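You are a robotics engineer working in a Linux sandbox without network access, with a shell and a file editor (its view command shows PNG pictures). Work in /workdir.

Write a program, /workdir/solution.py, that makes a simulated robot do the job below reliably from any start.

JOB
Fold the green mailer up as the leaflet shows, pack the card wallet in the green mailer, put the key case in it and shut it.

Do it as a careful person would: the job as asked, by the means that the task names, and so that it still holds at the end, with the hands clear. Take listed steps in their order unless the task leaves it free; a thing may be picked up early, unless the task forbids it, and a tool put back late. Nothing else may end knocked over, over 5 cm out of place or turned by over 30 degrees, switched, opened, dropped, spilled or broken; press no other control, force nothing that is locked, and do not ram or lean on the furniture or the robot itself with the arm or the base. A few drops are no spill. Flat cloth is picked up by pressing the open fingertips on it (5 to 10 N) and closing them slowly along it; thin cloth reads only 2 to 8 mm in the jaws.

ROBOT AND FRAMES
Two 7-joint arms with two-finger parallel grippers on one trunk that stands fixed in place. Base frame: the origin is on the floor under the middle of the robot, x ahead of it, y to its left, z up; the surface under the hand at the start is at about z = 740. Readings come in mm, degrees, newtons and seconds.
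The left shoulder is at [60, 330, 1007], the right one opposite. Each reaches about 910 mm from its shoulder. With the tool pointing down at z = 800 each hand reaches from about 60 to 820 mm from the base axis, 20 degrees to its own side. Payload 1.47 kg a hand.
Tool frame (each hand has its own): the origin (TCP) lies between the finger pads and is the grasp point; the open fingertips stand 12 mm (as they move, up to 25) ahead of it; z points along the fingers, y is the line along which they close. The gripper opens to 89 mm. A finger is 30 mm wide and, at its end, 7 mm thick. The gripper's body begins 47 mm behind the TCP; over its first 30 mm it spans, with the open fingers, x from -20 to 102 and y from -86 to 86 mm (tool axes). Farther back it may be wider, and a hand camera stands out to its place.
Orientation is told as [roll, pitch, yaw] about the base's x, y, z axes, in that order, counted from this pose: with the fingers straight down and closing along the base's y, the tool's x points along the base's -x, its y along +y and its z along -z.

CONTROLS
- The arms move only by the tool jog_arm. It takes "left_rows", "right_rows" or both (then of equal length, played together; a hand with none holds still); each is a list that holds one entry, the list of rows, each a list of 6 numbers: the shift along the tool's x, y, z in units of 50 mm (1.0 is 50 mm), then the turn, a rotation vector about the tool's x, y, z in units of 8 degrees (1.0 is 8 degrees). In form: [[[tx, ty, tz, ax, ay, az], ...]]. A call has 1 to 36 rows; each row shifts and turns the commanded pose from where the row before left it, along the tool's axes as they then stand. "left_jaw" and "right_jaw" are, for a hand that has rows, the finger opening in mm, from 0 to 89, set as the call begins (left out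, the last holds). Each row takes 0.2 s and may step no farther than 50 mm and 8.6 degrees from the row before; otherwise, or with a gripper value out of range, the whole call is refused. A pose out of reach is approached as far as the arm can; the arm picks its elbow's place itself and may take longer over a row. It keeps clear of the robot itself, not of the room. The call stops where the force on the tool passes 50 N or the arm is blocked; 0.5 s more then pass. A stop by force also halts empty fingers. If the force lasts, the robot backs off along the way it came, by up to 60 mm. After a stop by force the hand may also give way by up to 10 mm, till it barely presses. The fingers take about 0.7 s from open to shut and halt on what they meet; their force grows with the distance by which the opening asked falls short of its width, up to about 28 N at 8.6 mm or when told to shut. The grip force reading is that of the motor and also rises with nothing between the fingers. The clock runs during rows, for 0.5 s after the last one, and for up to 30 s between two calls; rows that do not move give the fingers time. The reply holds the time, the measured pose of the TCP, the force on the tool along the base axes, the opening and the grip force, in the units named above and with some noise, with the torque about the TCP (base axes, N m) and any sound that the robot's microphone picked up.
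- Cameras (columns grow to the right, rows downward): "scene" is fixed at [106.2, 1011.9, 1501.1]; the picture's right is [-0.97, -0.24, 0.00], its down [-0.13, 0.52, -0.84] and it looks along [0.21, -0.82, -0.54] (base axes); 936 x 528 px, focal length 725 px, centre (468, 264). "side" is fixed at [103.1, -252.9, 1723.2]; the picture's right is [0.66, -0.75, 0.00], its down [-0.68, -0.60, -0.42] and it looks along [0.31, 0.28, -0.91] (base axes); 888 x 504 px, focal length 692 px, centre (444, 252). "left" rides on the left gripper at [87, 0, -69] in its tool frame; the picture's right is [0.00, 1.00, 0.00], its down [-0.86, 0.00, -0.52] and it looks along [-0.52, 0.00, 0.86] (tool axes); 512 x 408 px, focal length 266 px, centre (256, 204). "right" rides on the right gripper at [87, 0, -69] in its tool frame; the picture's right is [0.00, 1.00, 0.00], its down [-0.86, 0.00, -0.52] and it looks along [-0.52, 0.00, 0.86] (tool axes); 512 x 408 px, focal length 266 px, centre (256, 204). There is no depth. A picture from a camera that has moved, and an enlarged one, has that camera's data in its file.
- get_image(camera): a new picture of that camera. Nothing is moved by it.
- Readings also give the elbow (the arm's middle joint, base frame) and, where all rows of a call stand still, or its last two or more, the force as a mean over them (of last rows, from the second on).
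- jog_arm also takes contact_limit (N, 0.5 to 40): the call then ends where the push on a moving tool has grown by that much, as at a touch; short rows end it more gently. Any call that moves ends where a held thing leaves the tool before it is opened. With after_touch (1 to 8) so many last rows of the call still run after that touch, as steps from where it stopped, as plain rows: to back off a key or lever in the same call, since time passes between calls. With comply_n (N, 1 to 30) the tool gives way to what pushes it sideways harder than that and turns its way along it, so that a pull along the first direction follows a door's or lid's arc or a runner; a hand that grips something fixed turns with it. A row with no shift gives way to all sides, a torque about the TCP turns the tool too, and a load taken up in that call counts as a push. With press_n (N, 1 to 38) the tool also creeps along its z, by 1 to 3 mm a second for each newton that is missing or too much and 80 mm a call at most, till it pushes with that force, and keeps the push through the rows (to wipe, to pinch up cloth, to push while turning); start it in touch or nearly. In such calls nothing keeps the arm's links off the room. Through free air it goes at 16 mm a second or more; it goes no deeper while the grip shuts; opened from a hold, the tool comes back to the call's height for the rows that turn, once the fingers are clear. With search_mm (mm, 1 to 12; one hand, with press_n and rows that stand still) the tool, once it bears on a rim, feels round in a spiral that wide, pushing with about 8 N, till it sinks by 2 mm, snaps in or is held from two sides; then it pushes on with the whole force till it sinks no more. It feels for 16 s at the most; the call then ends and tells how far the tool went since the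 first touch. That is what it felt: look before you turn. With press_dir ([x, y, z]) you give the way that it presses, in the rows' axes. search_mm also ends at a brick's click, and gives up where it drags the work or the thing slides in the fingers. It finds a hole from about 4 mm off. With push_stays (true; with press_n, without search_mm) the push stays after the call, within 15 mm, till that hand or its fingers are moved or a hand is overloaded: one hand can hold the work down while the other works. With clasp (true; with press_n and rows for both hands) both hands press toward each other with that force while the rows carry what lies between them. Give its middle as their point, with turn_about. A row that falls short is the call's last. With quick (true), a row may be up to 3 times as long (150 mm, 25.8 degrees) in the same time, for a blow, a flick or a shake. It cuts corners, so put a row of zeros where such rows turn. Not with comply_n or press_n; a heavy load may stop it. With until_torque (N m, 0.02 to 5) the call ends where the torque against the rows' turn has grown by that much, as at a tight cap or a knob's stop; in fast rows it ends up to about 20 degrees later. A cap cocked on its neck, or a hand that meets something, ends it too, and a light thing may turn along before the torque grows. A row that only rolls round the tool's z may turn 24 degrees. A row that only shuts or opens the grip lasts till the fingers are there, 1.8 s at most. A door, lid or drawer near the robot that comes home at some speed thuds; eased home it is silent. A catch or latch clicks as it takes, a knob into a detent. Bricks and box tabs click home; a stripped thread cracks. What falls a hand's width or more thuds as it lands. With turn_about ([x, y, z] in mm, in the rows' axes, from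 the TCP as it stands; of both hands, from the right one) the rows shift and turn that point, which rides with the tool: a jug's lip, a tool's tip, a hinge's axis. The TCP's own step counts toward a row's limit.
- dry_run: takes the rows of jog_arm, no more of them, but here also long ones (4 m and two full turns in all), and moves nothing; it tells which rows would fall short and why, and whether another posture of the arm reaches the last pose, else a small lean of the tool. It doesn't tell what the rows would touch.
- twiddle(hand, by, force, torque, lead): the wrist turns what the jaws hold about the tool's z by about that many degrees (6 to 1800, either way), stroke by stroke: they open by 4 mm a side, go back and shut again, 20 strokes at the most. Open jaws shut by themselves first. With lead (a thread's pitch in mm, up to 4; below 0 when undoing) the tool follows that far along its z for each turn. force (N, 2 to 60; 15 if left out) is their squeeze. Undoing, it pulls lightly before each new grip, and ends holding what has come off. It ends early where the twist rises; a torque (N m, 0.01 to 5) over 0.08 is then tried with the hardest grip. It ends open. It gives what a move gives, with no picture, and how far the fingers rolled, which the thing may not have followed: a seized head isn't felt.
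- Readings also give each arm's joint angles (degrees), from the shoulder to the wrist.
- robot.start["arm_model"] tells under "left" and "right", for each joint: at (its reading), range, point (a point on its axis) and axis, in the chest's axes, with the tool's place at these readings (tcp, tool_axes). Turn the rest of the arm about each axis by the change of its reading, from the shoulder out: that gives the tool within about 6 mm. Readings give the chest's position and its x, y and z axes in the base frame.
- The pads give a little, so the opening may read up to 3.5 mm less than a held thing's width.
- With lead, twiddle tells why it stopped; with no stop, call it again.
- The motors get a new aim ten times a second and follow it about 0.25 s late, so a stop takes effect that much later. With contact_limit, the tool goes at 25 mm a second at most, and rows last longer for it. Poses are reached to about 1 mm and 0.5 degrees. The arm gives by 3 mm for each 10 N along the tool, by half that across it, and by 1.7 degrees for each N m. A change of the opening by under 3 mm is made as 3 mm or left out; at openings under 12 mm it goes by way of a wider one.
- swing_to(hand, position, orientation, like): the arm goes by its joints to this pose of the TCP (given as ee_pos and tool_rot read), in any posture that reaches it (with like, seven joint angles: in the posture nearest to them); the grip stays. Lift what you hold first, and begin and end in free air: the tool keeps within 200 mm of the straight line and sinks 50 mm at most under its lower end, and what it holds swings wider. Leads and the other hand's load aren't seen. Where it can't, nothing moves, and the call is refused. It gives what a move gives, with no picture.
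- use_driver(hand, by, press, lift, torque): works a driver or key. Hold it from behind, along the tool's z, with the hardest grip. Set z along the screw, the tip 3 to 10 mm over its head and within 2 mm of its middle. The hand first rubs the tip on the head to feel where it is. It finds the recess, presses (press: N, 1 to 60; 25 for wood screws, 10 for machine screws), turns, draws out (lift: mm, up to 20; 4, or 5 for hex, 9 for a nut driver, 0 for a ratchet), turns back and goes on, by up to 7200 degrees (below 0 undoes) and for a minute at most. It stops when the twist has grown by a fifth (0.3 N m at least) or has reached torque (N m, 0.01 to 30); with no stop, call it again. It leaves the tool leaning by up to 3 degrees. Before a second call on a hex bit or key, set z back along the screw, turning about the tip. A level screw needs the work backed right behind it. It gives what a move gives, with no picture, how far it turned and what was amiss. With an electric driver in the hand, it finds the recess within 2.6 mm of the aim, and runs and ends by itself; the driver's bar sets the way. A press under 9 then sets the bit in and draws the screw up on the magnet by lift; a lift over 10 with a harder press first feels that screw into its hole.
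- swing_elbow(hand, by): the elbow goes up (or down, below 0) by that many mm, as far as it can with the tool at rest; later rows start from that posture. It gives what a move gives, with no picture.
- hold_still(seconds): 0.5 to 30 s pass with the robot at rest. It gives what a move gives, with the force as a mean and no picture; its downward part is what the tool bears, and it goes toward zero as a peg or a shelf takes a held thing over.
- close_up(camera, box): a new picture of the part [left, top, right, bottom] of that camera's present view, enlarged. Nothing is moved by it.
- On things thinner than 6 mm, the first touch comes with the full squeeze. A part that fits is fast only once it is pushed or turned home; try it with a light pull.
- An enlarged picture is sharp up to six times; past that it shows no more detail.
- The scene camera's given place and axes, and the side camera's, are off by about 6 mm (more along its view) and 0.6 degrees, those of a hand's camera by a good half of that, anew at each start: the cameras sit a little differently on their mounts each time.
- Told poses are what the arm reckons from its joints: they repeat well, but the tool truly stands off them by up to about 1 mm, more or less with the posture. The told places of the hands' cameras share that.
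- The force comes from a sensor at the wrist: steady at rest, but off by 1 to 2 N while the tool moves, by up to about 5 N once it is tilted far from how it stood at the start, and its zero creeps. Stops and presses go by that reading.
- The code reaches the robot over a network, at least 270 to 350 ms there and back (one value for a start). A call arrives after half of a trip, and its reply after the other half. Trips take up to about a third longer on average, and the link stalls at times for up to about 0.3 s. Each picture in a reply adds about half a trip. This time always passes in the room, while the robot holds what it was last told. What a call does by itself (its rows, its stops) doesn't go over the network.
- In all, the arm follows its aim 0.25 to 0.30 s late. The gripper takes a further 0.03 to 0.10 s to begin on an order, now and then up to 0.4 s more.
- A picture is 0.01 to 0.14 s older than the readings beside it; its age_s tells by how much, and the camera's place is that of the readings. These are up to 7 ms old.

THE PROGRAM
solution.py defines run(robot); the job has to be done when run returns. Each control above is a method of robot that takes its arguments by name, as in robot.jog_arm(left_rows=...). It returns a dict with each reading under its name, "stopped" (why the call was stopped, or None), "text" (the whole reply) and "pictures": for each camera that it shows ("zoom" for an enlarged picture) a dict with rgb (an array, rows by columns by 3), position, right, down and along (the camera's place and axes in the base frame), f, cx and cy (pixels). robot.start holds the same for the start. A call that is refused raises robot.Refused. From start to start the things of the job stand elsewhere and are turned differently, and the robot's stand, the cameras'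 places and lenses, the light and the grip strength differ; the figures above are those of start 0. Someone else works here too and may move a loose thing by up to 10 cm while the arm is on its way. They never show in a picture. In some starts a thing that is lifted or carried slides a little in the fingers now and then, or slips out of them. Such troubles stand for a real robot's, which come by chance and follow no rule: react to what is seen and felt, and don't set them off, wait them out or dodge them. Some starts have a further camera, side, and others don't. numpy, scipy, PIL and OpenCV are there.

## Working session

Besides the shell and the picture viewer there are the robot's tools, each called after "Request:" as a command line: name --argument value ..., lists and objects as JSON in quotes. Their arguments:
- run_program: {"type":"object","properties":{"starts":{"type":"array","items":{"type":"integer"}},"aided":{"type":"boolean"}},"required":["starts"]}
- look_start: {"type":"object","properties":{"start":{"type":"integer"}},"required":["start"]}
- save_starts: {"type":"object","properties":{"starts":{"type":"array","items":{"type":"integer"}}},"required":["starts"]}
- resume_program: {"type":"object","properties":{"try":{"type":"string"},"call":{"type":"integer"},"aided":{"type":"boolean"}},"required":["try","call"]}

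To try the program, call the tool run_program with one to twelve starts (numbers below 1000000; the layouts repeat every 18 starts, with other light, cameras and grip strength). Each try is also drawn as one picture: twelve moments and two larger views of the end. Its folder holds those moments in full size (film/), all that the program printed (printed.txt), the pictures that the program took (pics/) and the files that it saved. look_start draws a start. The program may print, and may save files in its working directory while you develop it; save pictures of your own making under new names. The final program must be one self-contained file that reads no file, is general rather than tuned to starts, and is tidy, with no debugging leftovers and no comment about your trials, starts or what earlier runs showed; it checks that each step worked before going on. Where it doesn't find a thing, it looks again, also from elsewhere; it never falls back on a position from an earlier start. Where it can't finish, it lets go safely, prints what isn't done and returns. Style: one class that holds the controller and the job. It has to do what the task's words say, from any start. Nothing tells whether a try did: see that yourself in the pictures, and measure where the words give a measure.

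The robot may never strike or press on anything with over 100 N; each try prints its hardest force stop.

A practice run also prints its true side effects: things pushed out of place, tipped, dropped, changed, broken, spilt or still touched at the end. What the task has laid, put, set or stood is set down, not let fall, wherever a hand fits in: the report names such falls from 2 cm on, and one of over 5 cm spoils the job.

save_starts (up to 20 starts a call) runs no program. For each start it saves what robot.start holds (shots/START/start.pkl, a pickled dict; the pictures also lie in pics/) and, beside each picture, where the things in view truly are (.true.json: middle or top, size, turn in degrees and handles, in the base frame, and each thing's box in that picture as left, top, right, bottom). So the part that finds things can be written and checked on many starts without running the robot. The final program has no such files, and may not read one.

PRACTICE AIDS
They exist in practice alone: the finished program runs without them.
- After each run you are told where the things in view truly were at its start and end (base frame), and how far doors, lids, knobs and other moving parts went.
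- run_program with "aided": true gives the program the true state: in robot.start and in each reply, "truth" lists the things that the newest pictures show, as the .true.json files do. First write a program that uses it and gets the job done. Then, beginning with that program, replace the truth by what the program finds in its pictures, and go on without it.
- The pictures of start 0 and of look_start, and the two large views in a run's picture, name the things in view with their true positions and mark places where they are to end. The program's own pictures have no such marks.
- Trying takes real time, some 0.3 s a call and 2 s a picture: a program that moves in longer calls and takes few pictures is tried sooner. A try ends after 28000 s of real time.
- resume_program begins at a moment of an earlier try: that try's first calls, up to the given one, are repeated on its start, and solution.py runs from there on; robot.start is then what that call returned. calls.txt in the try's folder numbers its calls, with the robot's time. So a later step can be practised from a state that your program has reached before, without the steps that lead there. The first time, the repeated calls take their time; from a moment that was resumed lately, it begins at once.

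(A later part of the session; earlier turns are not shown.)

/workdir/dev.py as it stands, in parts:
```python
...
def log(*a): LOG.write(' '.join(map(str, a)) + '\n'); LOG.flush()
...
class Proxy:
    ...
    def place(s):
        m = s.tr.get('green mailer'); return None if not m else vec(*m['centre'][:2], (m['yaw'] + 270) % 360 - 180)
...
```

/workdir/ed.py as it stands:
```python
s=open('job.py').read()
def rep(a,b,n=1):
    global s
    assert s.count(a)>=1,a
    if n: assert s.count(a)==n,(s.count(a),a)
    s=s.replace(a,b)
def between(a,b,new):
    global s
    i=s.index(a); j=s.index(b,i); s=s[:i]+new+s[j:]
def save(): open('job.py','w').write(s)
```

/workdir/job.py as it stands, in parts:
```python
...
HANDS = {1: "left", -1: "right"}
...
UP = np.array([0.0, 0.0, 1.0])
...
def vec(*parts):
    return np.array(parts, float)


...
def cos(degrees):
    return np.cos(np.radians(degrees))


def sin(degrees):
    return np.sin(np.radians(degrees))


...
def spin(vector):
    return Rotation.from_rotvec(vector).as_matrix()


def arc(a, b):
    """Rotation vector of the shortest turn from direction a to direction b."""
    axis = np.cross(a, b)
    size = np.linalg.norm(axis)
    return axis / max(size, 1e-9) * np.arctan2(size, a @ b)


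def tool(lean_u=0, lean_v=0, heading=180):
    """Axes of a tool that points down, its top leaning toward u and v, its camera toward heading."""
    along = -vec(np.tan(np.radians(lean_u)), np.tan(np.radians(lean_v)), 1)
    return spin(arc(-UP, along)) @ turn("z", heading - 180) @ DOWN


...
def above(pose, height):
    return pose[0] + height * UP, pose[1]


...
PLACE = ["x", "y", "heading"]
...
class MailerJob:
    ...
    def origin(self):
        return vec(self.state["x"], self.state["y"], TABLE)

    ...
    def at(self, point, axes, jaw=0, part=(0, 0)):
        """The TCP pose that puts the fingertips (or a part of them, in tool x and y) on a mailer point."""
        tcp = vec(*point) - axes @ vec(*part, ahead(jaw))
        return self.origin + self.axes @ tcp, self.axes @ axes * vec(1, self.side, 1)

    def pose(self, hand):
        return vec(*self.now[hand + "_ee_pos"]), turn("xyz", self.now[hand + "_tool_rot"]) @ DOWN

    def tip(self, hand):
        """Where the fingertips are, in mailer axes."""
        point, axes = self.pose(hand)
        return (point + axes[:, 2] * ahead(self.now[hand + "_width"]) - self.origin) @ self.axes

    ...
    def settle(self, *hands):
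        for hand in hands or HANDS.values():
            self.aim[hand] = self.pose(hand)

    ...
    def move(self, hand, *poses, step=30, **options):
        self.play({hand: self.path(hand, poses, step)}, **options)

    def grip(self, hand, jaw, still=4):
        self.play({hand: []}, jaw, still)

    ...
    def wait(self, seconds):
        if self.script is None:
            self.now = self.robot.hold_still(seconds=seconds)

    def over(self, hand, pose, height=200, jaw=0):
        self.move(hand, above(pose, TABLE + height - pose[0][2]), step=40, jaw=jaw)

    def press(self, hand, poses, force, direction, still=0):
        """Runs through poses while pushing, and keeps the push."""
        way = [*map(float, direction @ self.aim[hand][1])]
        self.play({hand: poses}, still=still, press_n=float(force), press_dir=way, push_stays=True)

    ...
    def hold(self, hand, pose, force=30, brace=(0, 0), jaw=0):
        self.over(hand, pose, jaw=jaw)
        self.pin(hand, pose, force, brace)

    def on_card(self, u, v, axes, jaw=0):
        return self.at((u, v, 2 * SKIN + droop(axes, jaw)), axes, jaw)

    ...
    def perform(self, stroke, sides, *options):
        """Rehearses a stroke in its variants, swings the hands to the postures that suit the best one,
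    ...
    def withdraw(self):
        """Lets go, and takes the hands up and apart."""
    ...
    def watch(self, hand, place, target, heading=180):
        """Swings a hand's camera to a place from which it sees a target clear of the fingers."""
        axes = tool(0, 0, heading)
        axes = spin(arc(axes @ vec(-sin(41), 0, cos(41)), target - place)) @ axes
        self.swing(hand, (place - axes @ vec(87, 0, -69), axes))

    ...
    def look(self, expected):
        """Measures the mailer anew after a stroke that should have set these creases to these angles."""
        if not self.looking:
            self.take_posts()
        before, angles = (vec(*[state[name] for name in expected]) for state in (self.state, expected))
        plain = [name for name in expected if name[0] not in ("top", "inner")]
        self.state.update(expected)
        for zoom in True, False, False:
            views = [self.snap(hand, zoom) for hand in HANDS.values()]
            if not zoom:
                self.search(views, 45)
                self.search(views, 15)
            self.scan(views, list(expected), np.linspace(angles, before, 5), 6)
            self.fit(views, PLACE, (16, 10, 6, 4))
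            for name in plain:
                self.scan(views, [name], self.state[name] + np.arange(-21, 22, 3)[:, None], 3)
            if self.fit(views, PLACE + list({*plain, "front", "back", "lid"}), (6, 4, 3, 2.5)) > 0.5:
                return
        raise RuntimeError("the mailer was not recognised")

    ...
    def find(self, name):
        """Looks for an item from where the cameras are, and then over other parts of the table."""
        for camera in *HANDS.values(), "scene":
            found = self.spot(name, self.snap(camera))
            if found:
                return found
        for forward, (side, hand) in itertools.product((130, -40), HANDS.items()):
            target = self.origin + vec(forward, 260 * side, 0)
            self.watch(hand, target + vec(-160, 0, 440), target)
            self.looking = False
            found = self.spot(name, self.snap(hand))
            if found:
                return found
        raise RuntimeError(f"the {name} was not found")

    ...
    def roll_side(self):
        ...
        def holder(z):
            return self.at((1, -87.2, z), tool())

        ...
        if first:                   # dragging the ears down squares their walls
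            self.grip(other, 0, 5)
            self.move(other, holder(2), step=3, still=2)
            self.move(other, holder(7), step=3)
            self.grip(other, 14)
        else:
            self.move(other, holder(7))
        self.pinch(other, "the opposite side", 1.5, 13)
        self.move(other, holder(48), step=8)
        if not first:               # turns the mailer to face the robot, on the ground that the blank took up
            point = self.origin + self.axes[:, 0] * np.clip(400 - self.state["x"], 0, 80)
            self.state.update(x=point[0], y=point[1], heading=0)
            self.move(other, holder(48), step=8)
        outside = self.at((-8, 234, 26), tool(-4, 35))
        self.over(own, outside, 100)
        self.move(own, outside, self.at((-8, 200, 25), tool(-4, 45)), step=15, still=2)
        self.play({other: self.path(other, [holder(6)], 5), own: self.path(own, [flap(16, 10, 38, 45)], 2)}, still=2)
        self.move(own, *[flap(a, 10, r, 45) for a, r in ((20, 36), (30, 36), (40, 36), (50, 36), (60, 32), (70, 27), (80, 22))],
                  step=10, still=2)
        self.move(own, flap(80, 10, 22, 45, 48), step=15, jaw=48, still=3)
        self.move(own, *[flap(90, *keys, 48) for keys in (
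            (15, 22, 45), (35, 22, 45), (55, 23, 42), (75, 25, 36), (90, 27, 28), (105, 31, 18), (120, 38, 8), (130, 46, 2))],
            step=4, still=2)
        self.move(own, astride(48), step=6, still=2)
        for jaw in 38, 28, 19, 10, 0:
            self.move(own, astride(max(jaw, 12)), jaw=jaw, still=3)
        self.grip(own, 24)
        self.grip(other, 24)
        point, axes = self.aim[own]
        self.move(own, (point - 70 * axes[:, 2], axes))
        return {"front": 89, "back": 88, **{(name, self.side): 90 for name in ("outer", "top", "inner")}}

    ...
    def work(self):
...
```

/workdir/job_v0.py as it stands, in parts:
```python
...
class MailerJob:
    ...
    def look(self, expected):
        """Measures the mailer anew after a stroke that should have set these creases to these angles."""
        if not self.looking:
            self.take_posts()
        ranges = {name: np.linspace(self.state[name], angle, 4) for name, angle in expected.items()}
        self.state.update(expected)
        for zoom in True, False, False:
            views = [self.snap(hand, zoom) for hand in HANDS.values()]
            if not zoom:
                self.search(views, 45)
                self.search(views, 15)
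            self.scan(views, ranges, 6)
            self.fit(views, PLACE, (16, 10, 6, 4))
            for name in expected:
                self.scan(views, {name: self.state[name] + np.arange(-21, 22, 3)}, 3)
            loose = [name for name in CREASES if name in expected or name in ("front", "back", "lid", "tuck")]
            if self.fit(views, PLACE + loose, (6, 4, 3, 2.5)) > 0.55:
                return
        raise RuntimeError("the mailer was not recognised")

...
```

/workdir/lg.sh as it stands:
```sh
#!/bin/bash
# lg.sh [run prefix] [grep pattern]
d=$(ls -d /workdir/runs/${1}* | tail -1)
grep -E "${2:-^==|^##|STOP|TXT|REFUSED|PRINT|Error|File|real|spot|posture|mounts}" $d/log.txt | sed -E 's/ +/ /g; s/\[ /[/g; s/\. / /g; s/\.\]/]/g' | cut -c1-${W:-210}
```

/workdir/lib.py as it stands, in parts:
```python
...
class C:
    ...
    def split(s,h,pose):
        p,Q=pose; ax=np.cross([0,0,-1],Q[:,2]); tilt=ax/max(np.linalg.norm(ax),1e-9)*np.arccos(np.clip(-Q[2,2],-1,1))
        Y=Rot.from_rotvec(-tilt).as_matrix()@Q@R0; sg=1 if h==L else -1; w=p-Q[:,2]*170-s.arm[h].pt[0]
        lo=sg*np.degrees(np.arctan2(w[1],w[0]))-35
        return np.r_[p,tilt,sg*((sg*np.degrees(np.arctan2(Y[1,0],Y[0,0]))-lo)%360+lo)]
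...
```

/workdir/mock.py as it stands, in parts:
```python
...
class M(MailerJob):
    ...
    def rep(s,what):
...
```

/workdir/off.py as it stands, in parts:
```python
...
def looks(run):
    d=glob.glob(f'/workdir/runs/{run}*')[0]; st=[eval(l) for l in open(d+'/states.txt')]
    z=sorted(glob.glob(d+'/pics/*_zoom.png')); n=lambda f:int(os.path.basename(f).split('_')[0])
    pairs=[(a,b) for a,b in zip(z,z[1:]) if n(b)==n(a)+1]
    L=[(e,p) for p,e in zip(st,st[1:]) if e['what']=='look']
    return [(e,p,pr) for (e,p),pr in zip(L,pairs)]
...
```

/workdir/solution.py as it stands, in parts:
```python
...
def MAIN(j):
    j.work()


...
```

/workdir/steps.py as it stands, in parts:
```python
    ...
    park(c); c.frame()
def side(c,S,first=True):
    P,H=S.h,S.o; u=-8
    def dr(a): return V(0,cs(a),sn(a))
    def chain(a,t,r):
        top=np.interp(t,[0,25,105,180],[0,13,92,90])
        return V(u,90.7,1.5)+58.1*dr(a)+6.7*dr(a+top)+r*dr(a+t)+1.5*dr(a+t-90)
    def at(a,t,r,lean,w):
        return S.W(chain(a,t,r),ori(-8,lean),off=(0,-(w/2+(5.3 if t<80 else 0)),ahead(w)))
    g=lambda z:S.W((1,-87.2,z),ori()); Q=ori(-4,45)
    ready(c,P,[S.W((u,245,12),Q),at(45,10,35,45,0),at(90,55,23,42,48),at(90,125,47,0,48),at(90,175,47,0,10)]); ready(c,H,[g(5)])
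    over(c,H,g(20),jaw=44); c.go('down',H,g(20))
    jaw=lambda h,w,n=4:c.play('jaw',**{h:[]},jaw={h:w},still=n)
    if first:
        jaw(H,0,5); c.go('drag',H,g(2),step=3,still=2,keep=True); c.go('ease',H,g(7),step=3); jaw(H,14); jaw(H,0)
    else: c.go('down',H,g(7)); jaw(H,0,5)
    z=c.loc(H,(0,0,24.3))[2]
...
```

View /tmp/a.png

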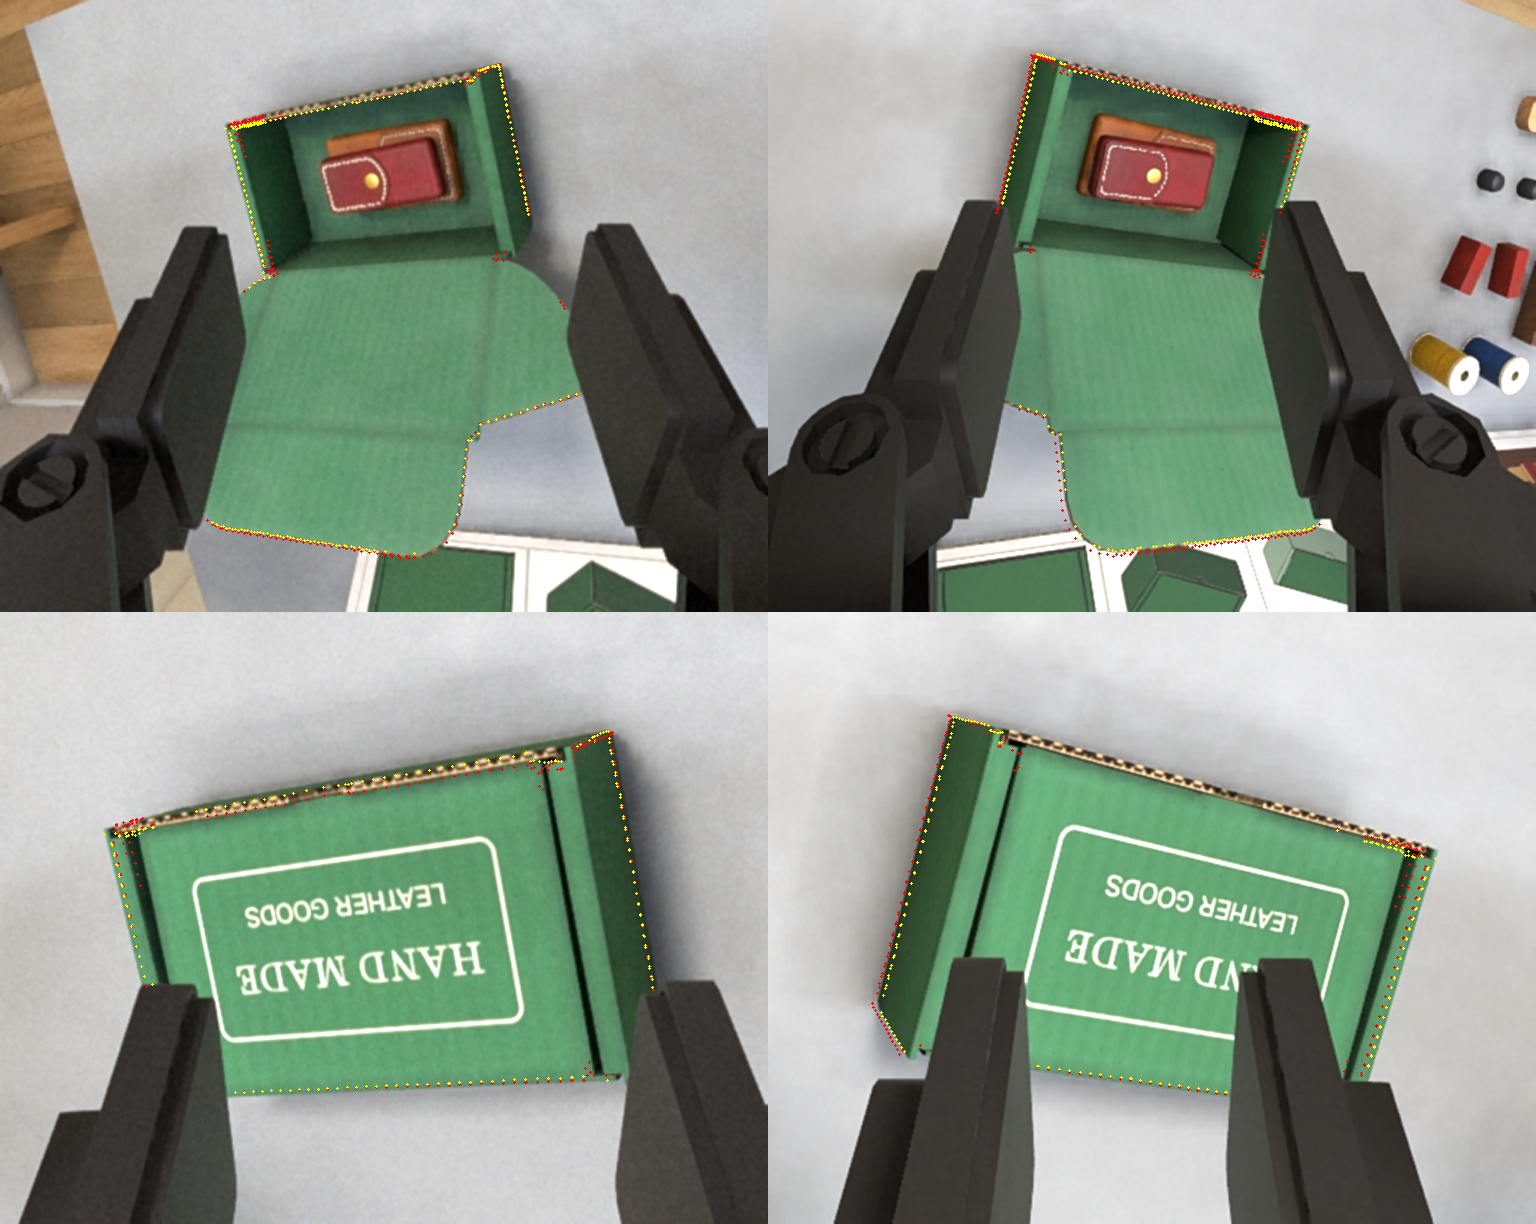

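```bash
cd /workdir && cp job.py job_050.py && cat > e1.py <<'EOF'
exec(open('ed.py').read())
rep("axes = spin(arc(axes @ vec(-sin(41), 0, cos(41)), target - place)) @ axes","axes = spin(arc(axes @ vec(-sin(22), 0, cos(22)), target - place)) @ axes")
rep("""        plain = [name for name in expected if name[0] not in ("top", "inner")]
        self.state.update(expected)
""","""        self.state.update(expected)
        rigid = ["front", "back"] if max(self.state["outer", side] for side in HANDS) > 45 else []
        plain = [name for name in expected if name[0] not in ("top", "inner") and name not in rigid]
        loose = [name for name in {*plain, "front", "back", "lid"} if name not in rigid]
""")
rep("self.state[name] + np.arange(-21, 22, 3)[:, None], 3)","np.minimum(self.state[name] + np.arange(-21, 22, 3)[:, None], 91), 3)")
rep("""PLACE + list({*plain, "front", "back", "lid"}), (6""","PLACE + loose, (6")
rep("self.watch(hand, target + vec(-160, 0, 440), target)","self.watch(hand, target + vec(-100, 0, 440), target)")
rep("""self.move(other, holder(48), step=8)""","""self.move(other, holder(70), step=9)""",2)
rep("""        outside = self.at((-8, 234, 26), tool(-4, 35))
        self.over(own, outside, 100)
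        self.move(own, outside, self.at((-8, 200, 25), tool(-4, 45)), step=15, still=2)
""","""        outside = self.at((-8, 238, 22), tool(-4, 35))
        self.over(own, outside, 130)
        self.move(own, outside, self.at((-8, 199, 20), tool(-4, 45)), step=15, still=2)
""")
rep("""        self.grip(own, 24)
        self.grip(other, 24)
        point, axes = self.aim[own]
        self.move(own, (point - 70 * axes[:, 2], axes))
        return {"front": 89, "back": 88,""","""        self.grip(own, 24)
        point, axes = self.aim[own]
        self.move(own, (point - 70 * axes[:, 2], axes))
        self.grip(other, 24)
        return {"front": 89.5, "back": 89.5,""")
save()
EOF
python3 e1.py && cat mock.py | head -50 && timeout 560 python3 mock.py 0 2 3 4 5 6 2>&1 | cut -c1-250 | tail -30
```

```text
import pickle,json,sys,time,inspect
import numpy as np
from scipy.spatial import cKDTree
G={}; exec(open('chk.py').read(),G); gripper=G['gripper']
exec(open('job.py').read())
np.set_printoptions(precision=0,suppress=True,linewidth=200)
LAY=json.load(open('layouts.json'))
_C={}
def cloud(w):
    w=int(round(w/10)*10)
    if w not in _C: _C[w]=np.vstack(list(gripper(min(w,89)).values()))[::5]
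    return _C[w]
class Refused(Exception): pass
class Rob:
    Refused=Refused
    def __init__(s,k):
        s.start=pickle.load(open(f'shots/{k}/start.pkl','rb')); s.r=dict(s.start); s.r.pop('pictures'); s.t=0; s.calls=0; s.reset()
    def reset(s): s.w=dict(room=99,miss=0,hands=999,arms=999,thing=(999,''),cost=0)
    def out(s,h):
        j=s.j; tcp,fr,pts,_=j.chain(h,np.array([s.r[h+'_joint angles']]))
        s.r[h+'_ee_pos']=s.cmd[h][0]; s.r[h+'_tool_rot']=Rotation.from_matrix(s.cmd[h][1]@DOWN).as_euler('xyz',degrees=True)
        s.pts[h]=np.vstack([np.linspace(pts[0,3],pts[0,5],8),np.linspace(pts[0,5],pts[0,6],3),np.linspace(pts[0,6],tcp[0]-130*fr[0,:,2],3)])
    def check(s):
        X={h:cloud(s.r[h+'_width'])@s.cmd[h][1].T+s.cmd[h][0] for h in s.cmd}
        if np.linalg.norm(s.cmd['left'][0]-s.cmd['right'][0])<330: s.w['hands']=min(s.w['hands'],cKDTree(X['left']).query(X['right'],distance_upper_bound=60)[0].min())
        s.w['arms']=min(s.w['arms'],np.linalg.norm(s.pts['left'][:,None]-s.pts['right'],axis=2).min())
        for n,t in s.things.items():
            if n==s.skip: continue
            for h in X:
                Y=np.abs((X[h]-t['centre'])@turn('z',t['yaw']))-np.array(t['size'])/2
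                d=np.linalg.norm(Y.clip(0),axis=1).min()
                if d<s.w['thing'][0]: s.w['thing']=(d,n)
    def step(s,h):
        q,m,_=s.j.follow(h,np.array([s.r[h+'_joint angles']]),s.cmd[h],6); lo,hi=np.transpose(s.start['arm_model'][h]['range'])
        s.r[h+'_joint angles']=q[0]; room=np.minimum(q[0]-lo,hi-q[0])
        if room.min()<s.w['room']: s.w['room']=room.min(); s.w['joint']=h[0]+str(room.argmin()+1)+'@'+str([f.lineno for f in inspect.stack(0) if f.filename=='<string>' and f.function not in('play','hold','perform','move','over','press','pin','pursue','work','bend','fold_tray','shut','pack','fold_back','shift','swing','<lambda>')][:1])
        s.w['miss']=max(s.w['miss'],m[0]*200); s.out(h)
    def jog_arm(s,**k):
        s.calls+=1; hs=[h for h in s.cmd if h+'_rows' in k]; n=len(k[hs[0]+'_rows'][0]); assert 1<=n<=36 and all(len(k[h+'_rows'][0])==n for h in hs); s.t+=.2*n+.9
        for h in hs:
            if h+'_jaw' in k: assert 0<=k[h+'_jaw']<=89; s.r[h+'_width']=k[h+'_jaw']
        for i in range(n):
            moved=False
            for h in hs:
                row=np.array(k[h+'_rows'][0][i]); assert np.linalg.norm(row[:3])<=1.0001 and np.linalg.norm(row[3:])*8<=8.6,row
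                if np.abs(row).max()<1e-9: continue
                p,Q=s.cmd[h]; s.cmd[h]=(p+Q@row[:3]*50,Q@spin(np.radians(row[3:]*8))); s.step(h); moved=True
            if moved: s.check()
        return dict(s.r,text='heard: click',stopped=None)
    def swing_to(s,hand,position,orientation,like):
0 th0 x391 y-23 t982 calls350 cpu13 | roll_side+1: card wallet:1 | stroke-1: card wallet:3
2 th0 x395 y-8 t977 calls348 cpu13 | stroke-1: card wallet:3
3 th0 x398 y-48 t976 calls349 cpu12 | stroke-1: card wallet:3
4 th0 x394 y66 t977 calls349 cpu12 | crease_front+1: hands4 arms115 | stroke-1: card wallet:3
5 th0 x435 y107 t984 calls350 cpu13 | roll_side-1: key case:2 | stroke-1: card wallet:3
done: the mailer is folded, packed and shut
done: the mailer is folded, packed and shut
done: the mailer is folded, packed and shut
done: the mailer is folded, packed and shut
done: the mailer is folded, packed and shut
done: the mailer is folded, packed and shut
6 th0 x398 y-1 t986 calls350 cpu13 | fold_ear+1: cost17 | stroke-1: card wallet:3
```

```bash
cd /workdir && cat > e1.py <<'EOF'
exec(open('ed.py').read())
rep("holder(70), step=9","holder(74), step=9",2)
rep("(-8, 238, 22)","(-8, 238, 26)"); rep("(-8, 199, 20)","(-8, 199, 25)")
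save()
EOF
python3 e1.py; cat > x1.py <<'EOF'
def xp(j):
    p=j.robot
    def sync(): j.state.update(zip(PLACE,p.place()))
    sync()
    def trial(force=19,lean=0,rows=9,hold=33,pre=0,brace=1):
        def pusher(u,z): return j.at((u,-30,z),tool(lean),0,(-15,0))if 0 else j.at((u,-30,z+15*abs(sin(lean))),tool(lean))
        hand=j.other
        j.over(hand,pusher(-136,0),80); j.hold(j.own,j.on_card(28,-30,tool(28,15,0)),hold,(-brace,0))
        j.move(hand,*[pusher(u,z) for u,z in ((-136,14),(-135,8),(-135,5),(-134,3),(-134,1),(-133,0),(-131,-1),(-128,-1))],step=25)
        j.press(hand,[j.aim[hand]]*10,force,j.axes[:,0])
        if j.script is not None: return
        def rd(): 
            return f"tip{j.tip(hand)} F{np.round(vec(*j.now.get(hand+'_mean force',j.now[hand+'_wrist_force']))@j.axes)} tilt{np.degrees((j.pose(hand)[1][:,2]@j.axes)[0]):.1f} H{j.tip(j.own)}{np.round(vec(*j.now[j.own+'_wrist_force'])@j.axes)} box{((vec(*p.place()[:2],0)-vec(*j.origin[:2],0))@j.axes)[0]:.1f} A{p.ang['front']:.1f}"
        log('X',force,lean,rows,hold,pre,brace); log('X   ',rd())
        point,axes=j.aim[hand]
        if pre:
            j.press(hand,[(point+UP*pre*k/5,axes) for k in range(1,6)],force,j.axes[:,0],8); log('X   ',rd()); point,axes=j.aim[hand]
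        j.press(hand,[(point+j.axes@vec(57-57*cos(a),0,57*sin(a)),axes) for a in np.r_[np.zeros(5),np.linspace(1,11-pre,rows)]],force,j.axes[:,0],2)
        log('X   ',rd(),f"slip{j.tip(hand)[2]-57*sin(p.ang['front']):.1f}")
        j.move(hand,pusher(-145,14),step=6); j.move(j.own,above(j.aim[j.own],60)); j.wait(0.5); sync()
    j.perform(lambda:trial(),[1])
    for k in (dict(force=14),dict(force=24),dict(lean=5),dict(rows=3),dict(rows=25),dict(pre=3),dict(brace=2.5),dict(lean=10,force=17)):
        try: trial(**k)
        except RuntimeError as e: log('X stop',str(e)[:60]); j.withdraw(); j.wait(.5); sync()
EOF
cat > mk.py <<'EOF'
"""mk.py [--resume RUN CALL] [--stop a,b] [--main code] [--add file] | --final"""
import sys,glob
a=sys.argv[1:]; src=open('job.py').read()
if '--final' not in a:
    opt=lambda k,d=None,n=1:(a[a.index(k)+n] if k in a else d)
    res={}
    if '--resume' in a:
        call=int(opt('--resume',n=2)); st=[eval(l) for l in open(glob.glob(f"runs/{opt('--resume')}*")[0]+'/states.txt')]
        res=dict([x for x in st if x['call']<=call][-1]); res['looking']=res['call']==call; res['call']=call
    src+=f"\nRESUME = {res!r}\nSTOP_AT = {opt('--stop','').split(',')!r}\ndef MAIN(j):\n    {opt('--main','j.work()')}\n"+open('dev.py').read()
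    if '--add' in a: src+='\n'+open(opt('--add')).read()
compile(src,'s','exec'); open('solution.py','w').write(src)
EOF
python3 mk.py --main 'xp(j)' --add x1.py
```

```text
(no output)
```

Request:
run_program --starts '[0,18,17]' --aided true

```text
start 0: the program ran to its end; ended at 29 s after 10 calls; force stops 1, the hardest at 50 N; side effects: mailer is still touched; picture: runs/051_start0/film.png
truly, at the start (base frame, mm): green mailer middle [333.0, -56.0, 741.0], turned -60.0 degrees; card wallet middle [410.0, 237.0, 748.0], turned 119.0 degrees; green mailer inside top [337.0, -54.0, 743.0], turned -60.0 degrees; key case middle [569.0, -315.0, 748.0], turned -119.0 degrees; green mailer left lid wing middle [426.0, 114.0, 741.0], turned to 0.0 degrees (shut 90.0, open 0.0); green mailer left back ear middle [349.0, 81.0, 741.0], turned to 0.0 degrees (shut 90.0, open 0.0); green mailer lid middle [476.0, 26.0, 741.0], turned to -0.0 degrees (shut 90.0, open 0.0); green mailer tuck flap middle [543.0, 65.0, 741.0], turned to -0.0 degrees (shut 90.0, open 0.0); green mailer right inner wall middle [425.0, -215.0, 741.0], turned to 0.0 degrees (shut 90.0, open 0.0); thread reel middle [510.0, 315.0, 764.0], turned -90.0 degrees; green mailer back wall middle [405.0, -14.0, 741.0], turned to -0.0 degrees (shut 90.0, open 0.0); green mailer right wall top middle [409.0, -188.0, 741.0], turned to 0.0 degrees (shut 90.0, open 0.0); leather jaw cover middle [415.0, 325.0, 751.0], turned -102.0 degrees; green mailer right outer wall middle [393.0, -160.0, 741.0], turned to -0.0 degrees (shut 90.0, open 0.0); green mailer left outer wall middle [274.0, 49.0, 741.0], turned to -0.0 degrees (shut 90.0, open 0.0); green mailer left wall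 top middle [257.0, 77.0, 741.0], turned to 0.0 degrees (shut 90.0, open 0.0)
truly, at the end (base frame, mm): green mailer middle [339.0, -53.0, 741.0], turned -61.0 degrees; card wallet middle [410.0, 237.0, 748.0], turned 119.0 degrees; green mailer inside top [342.0, -51.0, 743.0], turned -61.0 degrees; key case middle [569.0, -315.0, 748.0], turned -119.0 degrees; green mailer front wall middle [267.0, -93.0, 742.0], turned to 0.9 degrees (shut 90.0, open 0.0); green mailer back wall middle [411.0, -12.0, 741.0], turned to 0.0 degrees (shut 90.0, open 0.0); green mailer right front ear middle [322.0, -189.0, 742.0], turned to 0.0 degrees (shut 90.0, open 0.0); green mailer right back ear middle [464.0, -109.0, 742.0], turned to 0.1 degrees (shut 90.0, open 0.0); green mailer right outer wall middle [397.0, -157.0, 742.0], turned to 0.0 degrees (shut 90.0, open 0.0); green mailer lid middle [482.0, 28.0, 741.0], turned to 0.0 degrees (shut 90.0, open 0.0); green mailer right wall top middle [413.0, -185.0, 742.0], turned to -0.0 degrees (shut 90.0, open 0.0); green mailer left back ear middle [356.0, 84.0, 742.0], turned to 0.0 degrees (shut 90.0, open 0.0); green mailer left front ear middle [213.0, 4.0, 742.0], turned to 0.0 degrees (shut 90.0, open 0.0); green mailer left outer wall middle [280.0, 52.0, 742.0], turned to 0.0 degrees (shut 90.0, open 0.0); green mailer right lid wing middle [532.0, -60.0, 741.0], turned to 0.0 degrees (shut 90.0, open 0.0); green mailer right inner wall middle [429.0, -213.0, 742.0], turned to -0.0 degrees (shut 90.0, open 0.0)
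truly, parts that move: green mailer left lid wing turns from 90 (shut) to 0 (open) degrees: 0 at the start, 0 to 0 on the way, 0 at the end; green mailer left back ear turns from 90 (shut) to 0 (open) degrees: 0 at the start, 0 to 0 on the way, 0 at the end; green mailer lid turns from 90 (shut) to 0 (open) degrees: -0 at the start, -0 to -0 on the way, 0 at the end; green mailer tuck flap turns from 90 (shut) to 0 (open) degrees: -0 at the start, -0 to -0 on the way, -0 at the end; green mailer right inner wall turns from 90 (shut) to 0 (open) degrees: 0 at the start, 0 to 0 on the way, -0 at the end; green mailer back wall turns from 90 (shut) to 0 (open) degrees: -0 at the start, -0 to -0 on the way, 0 at the end; green mailer right wall top turns from 90 (shut) to 0 (open) degrees: 0 at the start, 0 to 0 on the way, -0 at the end; green mailer right outer wall turns from 90 (shut) to 0 (open) degrees: -0 at the start, -0 to -0 on the way, 0 at the end

start 18: the program ran to its end; ended at 186 s after 84 calls; force stops 5, the hardest at 53 N; side effects: none; picture: runs/051_start18/film.png
truly, at the start (base frame, mm): green mailer middle [333.0, -56.0, 741.0], turned -60.0 degrees; card wallet middle [410.0, 237.0, 748.0], turned 119.0 degrees; green mailer inside top [337.0, -54.0, 743.0], turned -60.0 degrees; key case middle [569.0, -315.0, 748.0], turned -119.0 degrees; green mailer left lid wing middle [426.0, 114.0, 741.0], turned to 0.0 degrees (shut 90.0, open 0.0); green mailer right inner wall middle [425.0, -215.0, 741.0], turned to 0.0 degrees (shut 90.0, open 0.0); green mailer lid middle [476.0, 26.0, 741.0], turned to -0.0 degrees (shut 90.0, open 0.0); green mailer right wall top middle [409.0, -188.0, 741.0], turned to 0.0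 degrees (shut 90.0, open 0.0); green mailer left back ear middle [349.0, 81.0, 741.0], turned to 0.0 degrees (shut 90.0, open 0.0); green mailer tuck flap middle [543.0, 65.0, 741.0], turned to -0.0 degrees (shut 90.0, open 0.0); green mailer back wall middle [405.0, -14.0, 741.0], turned to -0.0 degrees (shut 90.0, open 0.0); green mailer right outer wall middle [393.0, -160.0, 741.0], turned to -0.0 degrees (shut 90.0, open 0.0); green mailer right front ear middle [317.0, -193.0, 741.0], turned to -0.0 degrees (shut 90.0, open 0.0); thread reel middle [510.0, 315.0, 764.0], turned -90.0 degrees; green mailer right back ear middle [459.0, -111.0, 741.0], turned to 0.0 degrees (shut 90.0, open 0.0); green mailer left outer wall middle [274.0, 49.0, 741.0], turned to -0.0 degrees (shut 90.0, open 0.0)
truly, at the end (base frame, mm): green mailer middle [355.0, -36.0, 741.0], turned -64.0 degrees; card wallet middle [410.0, 237.0, 748.0], turned 119.0 degrees; green mailer inside top [359.0, -34.0, 743.0], turned -64.0 degrees; key case middle [569.0, -315.0, 748.0], turned -119.0 degrees; green mailer left back ear middle [379.0, 99.0, 742.0], turned to 0.1 degrees (shut 90.0, open 0.0); green mailer left lid wing middle [459.0, 127.0, 742.0], turned to 0.0 degrees (shut 90.0, open 0.0); green mailer right front ear middle [331.0, -172.0, 742.0], turned to 0.0 degrees (shut 90.0, open 0.0); green mailer left outer wall middle [302.0, 72.0, 742.0], turned to 0.0 degrees (shut 90.0, open 0.0); green mailer left wall top middle [288.0, 101.0, 742.0], turned to -0.0 degrees (shut 90.0, open 0.0); green mailer left inner wall middle [274.0, 129.0, 742.0], turned to 0.0 degrees (shut 90.0, open 0.0); green mailer back wall middle [430.0, 0.0, 742.0], turned to 0.0 degrees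 (shut 90.0, open 0.0); green mailer front wall middle [281.0, -73.0, 742.0], turned to 0.0 degrees (shut 90.0, open 0.0); green mailer lid middle [503.0, 36.0, 742.0], turned to -0.0 degrees (shut 90.0, open 0.0); green mailer right outer wall middle [408.0, -144.0, 742.0], turned to 0.0 degrees (shut 90.0, open 0.0); green mailer right wall top middle [422.0, -173.0, 742.0], turned to -0.0 degrees (shut 90.0, open 0.0); green mailer right inner wall middle [436.0, -202.0, 742.0], turned to -0.0 degrees (shut 90.0, open 0.0)
truly, parts that move: green mailer left lid wing turns from 90 (shut) to 0 (open) degrees: 0 at the start, 0 to 0 on the way, 0 at the end; green mailer right inner wall turns from 90 (shut) to 0 (open) degrees: 0 at the start, 0 to 0 on the way, -0 at the end; green mailer lid turns from 90 (shut) to 0 (open) degrees: -0 at the start, -0 to -0 on the way, -0 at the end; green mailer right wall top turns from 90 (shut) to 0 (open) degrees: 0 at the start, 0 to 0 on the way, -0 at the end; green mailer left back ear turns from 90 (shut) to 0 (open) degrees: 0 at the start, 0 to 0.1 on the way, 0.1 at the end; green mailer tuck flap turns from 90 (shut) to 0 (open) degrees: -0 at the start, -0 to -0 on the way, 0 at the end; green mailer back wall turns from 90 (shut) to 0 (open) degrees: -0 at the start, -0 to -0 on the way, 0 at the end; green mailer right outer wall turns from 90 (shut) to 0 (open) degrees: -0 at the start, -0 to 0.1 on the way, 0 at the end

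start 17: the program ran to its end; ended at 184 s after 85 calls; force stops 4, the hardest at 52 N; side effects: none; picture: runs/051_start17/film.png
truly, at the start (base frame, mm): green mailer middle [478.0, 4.0, 741.0], turned -53.0 degrees; card wallet middle [590.0, 270.0, 748.0], turned 20.0 degrees; green mailer inside top [481.0, 7.0, 743.0], turned -53.0 degrees; key case middle [545.0, -246.0, 748.0], turned 28.0 degrees; green mailer right front ear middle [480.0, -134.0, 741.0], turned to -0.0 degrees (shut 90.0, open 0.0); green mailer right outer wall middle [550.0, -92.0, 741.0], turned to -0.0 degrees (shut 90.0, open 0.0); green mailer right wall top middle [570.0, -117.0, 741.0], turned to 0.0 degrees (shut 90.0, open 0.0); green mailer left back ear middle [476.0, 142.0, 741.0], turned to 0.0 degrees (shut 90.0, open 0.0); green mailer front wall middle [412.0, -46.0, 741.0], turned to 0.0 degrees (shut 90.0, open 0.0); green mailer left wall top middle [386.0, 126.0, 741.0], turned to 0.0 degrees (shut 90.0, open 0.0); green mailer left inner wall middle [367.0, 151.0, 741.0], turned to 0.0 degrees (shut 90.0, open 0.0); green mailer right inner wall middle [589.0, -143.0, 741.0], turned to 0.0 degrees (shut 90.0, open 0.0); green mailer left outer wall middle [405.0, 100.0, 741.0], turned to -0.0 degrees (shut 90.0, open 0.0); green mailer left lid wing middle [549.0, 184.0, 741.0], turned to 0.0 degrees (shut 90.0, open 0.0); green mailer right back ear middle [610.0, -35.0, 741.0], turned to 0.0 degrees (shut 90.0, open 0.0); green mailer left front ear middle [346.0, 44.0, 741.0], turned to -0.0 degrees (shut 90.0, open 0.0)
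truly, at the end (base frame, mm): green mailer middle [485.0, 16.0, 742.0], turned -55.0 degrees; card wallet middle [596.0, 277.0, 748.0], turned 26.0 degrees; green mailer inside top [488.0, 19.0, 743.0], turned -55.0 degrees; key case middle [545.0, -246.0, 748.0], turned 28.0 degrees; green mailer front wall middle [417.0, -31.0, 742.0], turned to 0.0 degrees (shut 90.0, open 0.0); green mailer back wall middle [553.0, 64.0, 742.0], turned to 0.0 degrees (shut 90.0, open 0.0); green mailer right front ear middle [482.0, -121.0, 742.0], turned to 0.0 degrees (shut 90.0, open 0.0); green mailer right back ear middle [616.0, -28.0, 742.0], turned to 0.1 degrees (shut 90.0, open 0.0); green mailer right outer wall middle [554.0, -82.0, 742.0], turned to 0.0 degrees (shut 90.0, open 0.0); green mailer lid middle [620.0, 111.0, 742.0], turned to -0.0 degrees (shut 90.0, open 0.0); green mailer right wall top middle [572.0, -108.0, 742.0], turned to -0.0 degrees (shut 90.0, open 0.0); green mailer left back ear middle [488.0, 154.0, 742.0], turned to 0.1 degrees (shut 90.0, open 0.0); green mailer left front ear middle [355.0, 61.0, 742.0], turned to 0.2 degrees (shut 90.0, open 0.0); green mailer left outer wall middle [416.0, 115.0, 742.0], turned to 0.0 degrees (shut 90.0, open 0.0); green mailer right lid wing middle [678.0, 28.0, 742.0], turned to 0.0 degrees (shut 90.0, open 0.0); green mailer right inner wall middle [591.0, -135.0, 742.0], turned to -0.0 degrees (shut 90.0, open 0.0)
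truly, parts that move: green mailer right front ear turns from 90 (shut) to 0 (open) degrees: -0 at the start, -0 to -0 on the way, 0 at the end; green mailer right outer wall turns from 90 (shut) to 0 (open) degrees: -0 at the start, -0 to 0.1 on the way, 0 at the end; green mailer right wall top turns from 90 (shut) to 0 (open) degrees: 0 at the start, 0 to 0 on the way, -0 at the end; green mailer left back ear turns from 90 (shut) to 0 (open) degrees: 0 at the start, 0 to 0.1 on the way, 0.1 at the end; green mailer front wall turns from 90 (shut) to 0 (open) degrees: 0 at the start, 0 to 5.5 on the way, 0 at the end; green mailer left wall top turns from 90 (shut) to 0 (open) degrees: 0 at the start, 0 to 0 on the way, -0 at the end; green mailer left inner wall turns from 90 (shut) to 0 (open) degrees: 0 at the start, 0 to 0 on the way, -0 at the end; green mailer right inner wall turns from 90 (shut) to 0 (open) degrees: 0 at the start, 0 to 0 on the way, -0 at the end
```

```bash
cd /workdir; for r in 051_start0 051_start18 051_start17; do echo $r; W=170 ./lg.sh $r '^X|STOP|Error'; done
```

```text
051_start0
X 19 0 9 33 0 1
X tip[-125.7 -28.5 0.5] F[-17 -4 10] tilt-1.1 H[27.9 -30.1 8.6][2 5 35] box1.4 A-0.0
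10 jog_a t29 r[-122.1 -28.4 3.7]F[0 0 0]w0 STOP stopped in row 13 (left hand): the force on the tool passed its limit at 50 N (the reading | box[7 0]-1
 raise RuntimeError(why)
RuntimeError: stopped in row 13 (left hand): the force on the tool passed its limit at 50 N (the readings are from after the stop); the commanded pose is now the measured
051_start18
X 19 0 9 33 0 1
X tip[-125.9 -29.2 0.8] F[-16 -4 10] tilt-1.3 H[27.3 -30.1 9.4][1 5 34] box0.9 A-0.0
X tip[-118.4 -27.9 7.7] F[-17 -0 -0] tilt-1.7 H[31.7 -30.8 9.3][4 4 32] box8.1 A6.7 slip1.1
18 jog_a t43 l[23.8 -25.8 10.5]F[-1 1 4]w0 STOP stopped in row 3 (left hand): the force on the tool passed its limit at 52 N (the readings |
X stop stopped in row 3 (left hand): the force on the tool passed i
X 24 0 9 33 0 1
X tip[-119.6 -28.3 0.7] F[-18 -3 10] tilt-1.2 H[33.1 -29.6 9.2][4 4 32] box8.1 A0.0
28 jog_a t67 r[-113 -28.7 3 ]F[-0 0 0]w0 STOP stopped in row 12 (left hand): the force on the tool passed its limit at 50 N (the reading | box[16 0]-1
X stop stopped in row 12 (left hand): the force on the tool passed 
X 19 5 9 33 0 1
X tip[-123.9 -28.7 2 ] F[-16 -3 11] tilt-6.1 H[29.9 -30.1 9.1][1 4 34] box3.1 A0.9
X tip[-116.7 -29.1 8.4] F[-16 -1 0] tilt-6.4 H[33.8 -30.1 9.2][5 4 32] box9.8 A6.7 slip1.7
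46 jog_a t104 l[22.9 -26.6 10.4]F[-1 2 5]w0 STOP stopped in row 3 (left hand): the force on the tool passed its limit at 53 N (the readings |
X stop stopped in row 3 (left hand): the force on the tool passed i
X 19 0 25 33 0 1
X tip[-127.1 -29.9 0.5] F[-17 -4 11] tilt-1.1 H[28.2 -30.6 9.4][1 4 33] box0.0 A0.3
X tip[-119.4 -28.7 6.6] F[-19 -1 -0] tilt-1.7 H[32.7 -30.7 9.2][4 4 34] box6.7 A5.8 slip0.9
64 jog_a t144 l[23.1 -25.8 10.4]F[-1 2 6]w0 STOP stopped in row 3 (left hand): the force on the tool passed its limit at 53 N (the readings |
X stop stopped in row 3 (left hand): the force on the tool passed i
X 19 0 9 33 0 2.5
X tip[-126.7 -30.1 0.5] F[-17 -3 8] tilt-1.0 H[28.3 -29.7 9.2][4 4 32] box0.0 A0.1
X tip[-123.5 -29 7.2] F[-19 -2 -0] tilt-1.5 H[29.5 -29.6 9.1][6 4 31] box2.2 A6.6 slip0.7
82 jog_a t181 l[19.2 -25.3 10.3]F[-1 1 4]w0 STOP stopped in row 3 (left hand): the force on the tool passed its limit at 53 N (the readings |
X stop stopped in row 3 (left hand): the force on the tool passed i
051_start17
X 19 0 9 33 0 1
X tip[-127 -30.3 0.2] F[-18 -2 12] tilt-0.9 H[27.9 -28 9.4][2 6 35] box0.0 A-0.0
X tip[-121.4 -30.5 4.8] F[-16 -1 -1] tilt-1.6 H[31.5 -28.9 9.2][5 4 33] box5.8 A4.3 slip0.5
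17 jog_a t39 l[23.4 -26.6 10.5]F[0 2 4]w0 STOP stopped in row 3 (left hand): the force on the tool passed its limit at 50 N (the readings |
X stop stopped in row 3 (left hand): the force on the tool passed i
X 24 0 9 33 0 1
X tip[-122.7 -28.6 0 ] F[-20 -1 14] tilt-1.0 H[31.7 -30.5 9.5][4 5 34] box4.4 A-0.0
X tip[-113.8 -28.8 4.9] F[-19 -0 -0] tilt-1.6 H[36.6 -30.3 9.2][8 4 32] box13.0 A4.4 slip0.5
35 jog_a t76 l[23.2 -27.8 10.6]F[-0 3 6]w0 STOP stopped in row 3 (left hand): the force on the tool passed its limit at 51 N (the readings | box[2 -3]0
X stop stopped in row 3 (left hand): the force on the tool passed i
X 19 0 3 33 0 1
X tip[-127.5 -29 0.2] F[-17 -0 11] tilt-1.1 H[28.4 -29.7 9.2][2 5 34] box-0.6 A0.0
X tip[-124.9 -28.6 5.9] F[-15 -0 -1] tilt-1.6 H[30 -29.6 9.3][3 5 34] box2.2 A5.5 slip0.4
53 jog_a t113 l[22.6 -27 10.3]F[-0 4 8]w0 STOP stopped in row 3 (left hand): the force on the tool passed its limit at 51 N (the readings | box[1 -3]0
X stop stopped in row 3 (left hand): the force on the tool passed i
X 19 0 9 33 3 1
X tip[-126.9 -29.7 0.2] F[-17 -3 11] tilt-1.0 H[29.3 -27.8 9.4][3 6 32] box0.0 A0.3
X tip[-126.6 -29.6 0.4] F[-18 -2 6] tilt-1.4 H[29.7 -27.9 9.4][3 6 32] box0.8 A0.3
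X tip[-119.3 -29.5 5.7] F[-17 -1 -0] tilt-1.7 H[34.2 -28.3 9.4][7 5 32] box7.2 A5.3 slip0.4
72 jog_a t154 l[23.4 -28.3 10.2]F[1 2 4]w0 STOP stopped in row 4 (left hand): the force on the tool passed its limit at 52 N (the readings | box[1 -3]0
X stop stopped in row 4 (left hand): the force on the tool passed i
X 17 10 9 33 0 1
X tip[-127 -29.2 2.9] F[-15 -1 10] tilt-11.1 H[28.3 -29.4 9.5][2 5 34] box0.0 A0.0
X tip[-94.3 -29.3 13.1] F[-0 -0 -0] tilt-9.9 H[30 -29.3 9.4][2 6 34] box2.2 A-0.0 slip13.1
```

```bash
cd /workdir && python3 - <<'EOF'
s=open('x1.py').read()
s=s.replace("j.move(hand,pusher(-145,14),step=6); j.move(j.own,above(j.aim[j.own],60)); j.wait(0.5); sync()",
"j.move(hand,pusher(-145,14),step=3,still=3); log('X   ',rd()); j.settle(); j.move(j.own,above(j.aim[j.own],80),step=40); j.wait(0.5); sync()")
i=s.index("    j.perform(lambda:trial()")
s=s[:i]+"""    first=True
    for k in [dict(force=15,brace=3.5),dict(force=19,brace=3.5),dict(force=13,brace=2)]*4:
        try:
            if first: j.perform(lambda:trial(**k),[1])
            else: trial(**k)
        except RuntimeError as e: log('X stop',str(e)[:60]); j.settle(); j.move(j.own,above(j.aim[j.own],80)); j.move(j.other,above(j.aim[j.other],40)); j.wait(.5); sync()
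        first=False
"""
open('x1.py','w').write(s)
EOF
python3 mk.py --main 'xp(j)' --add x1.py
```

```text
(no output)
```

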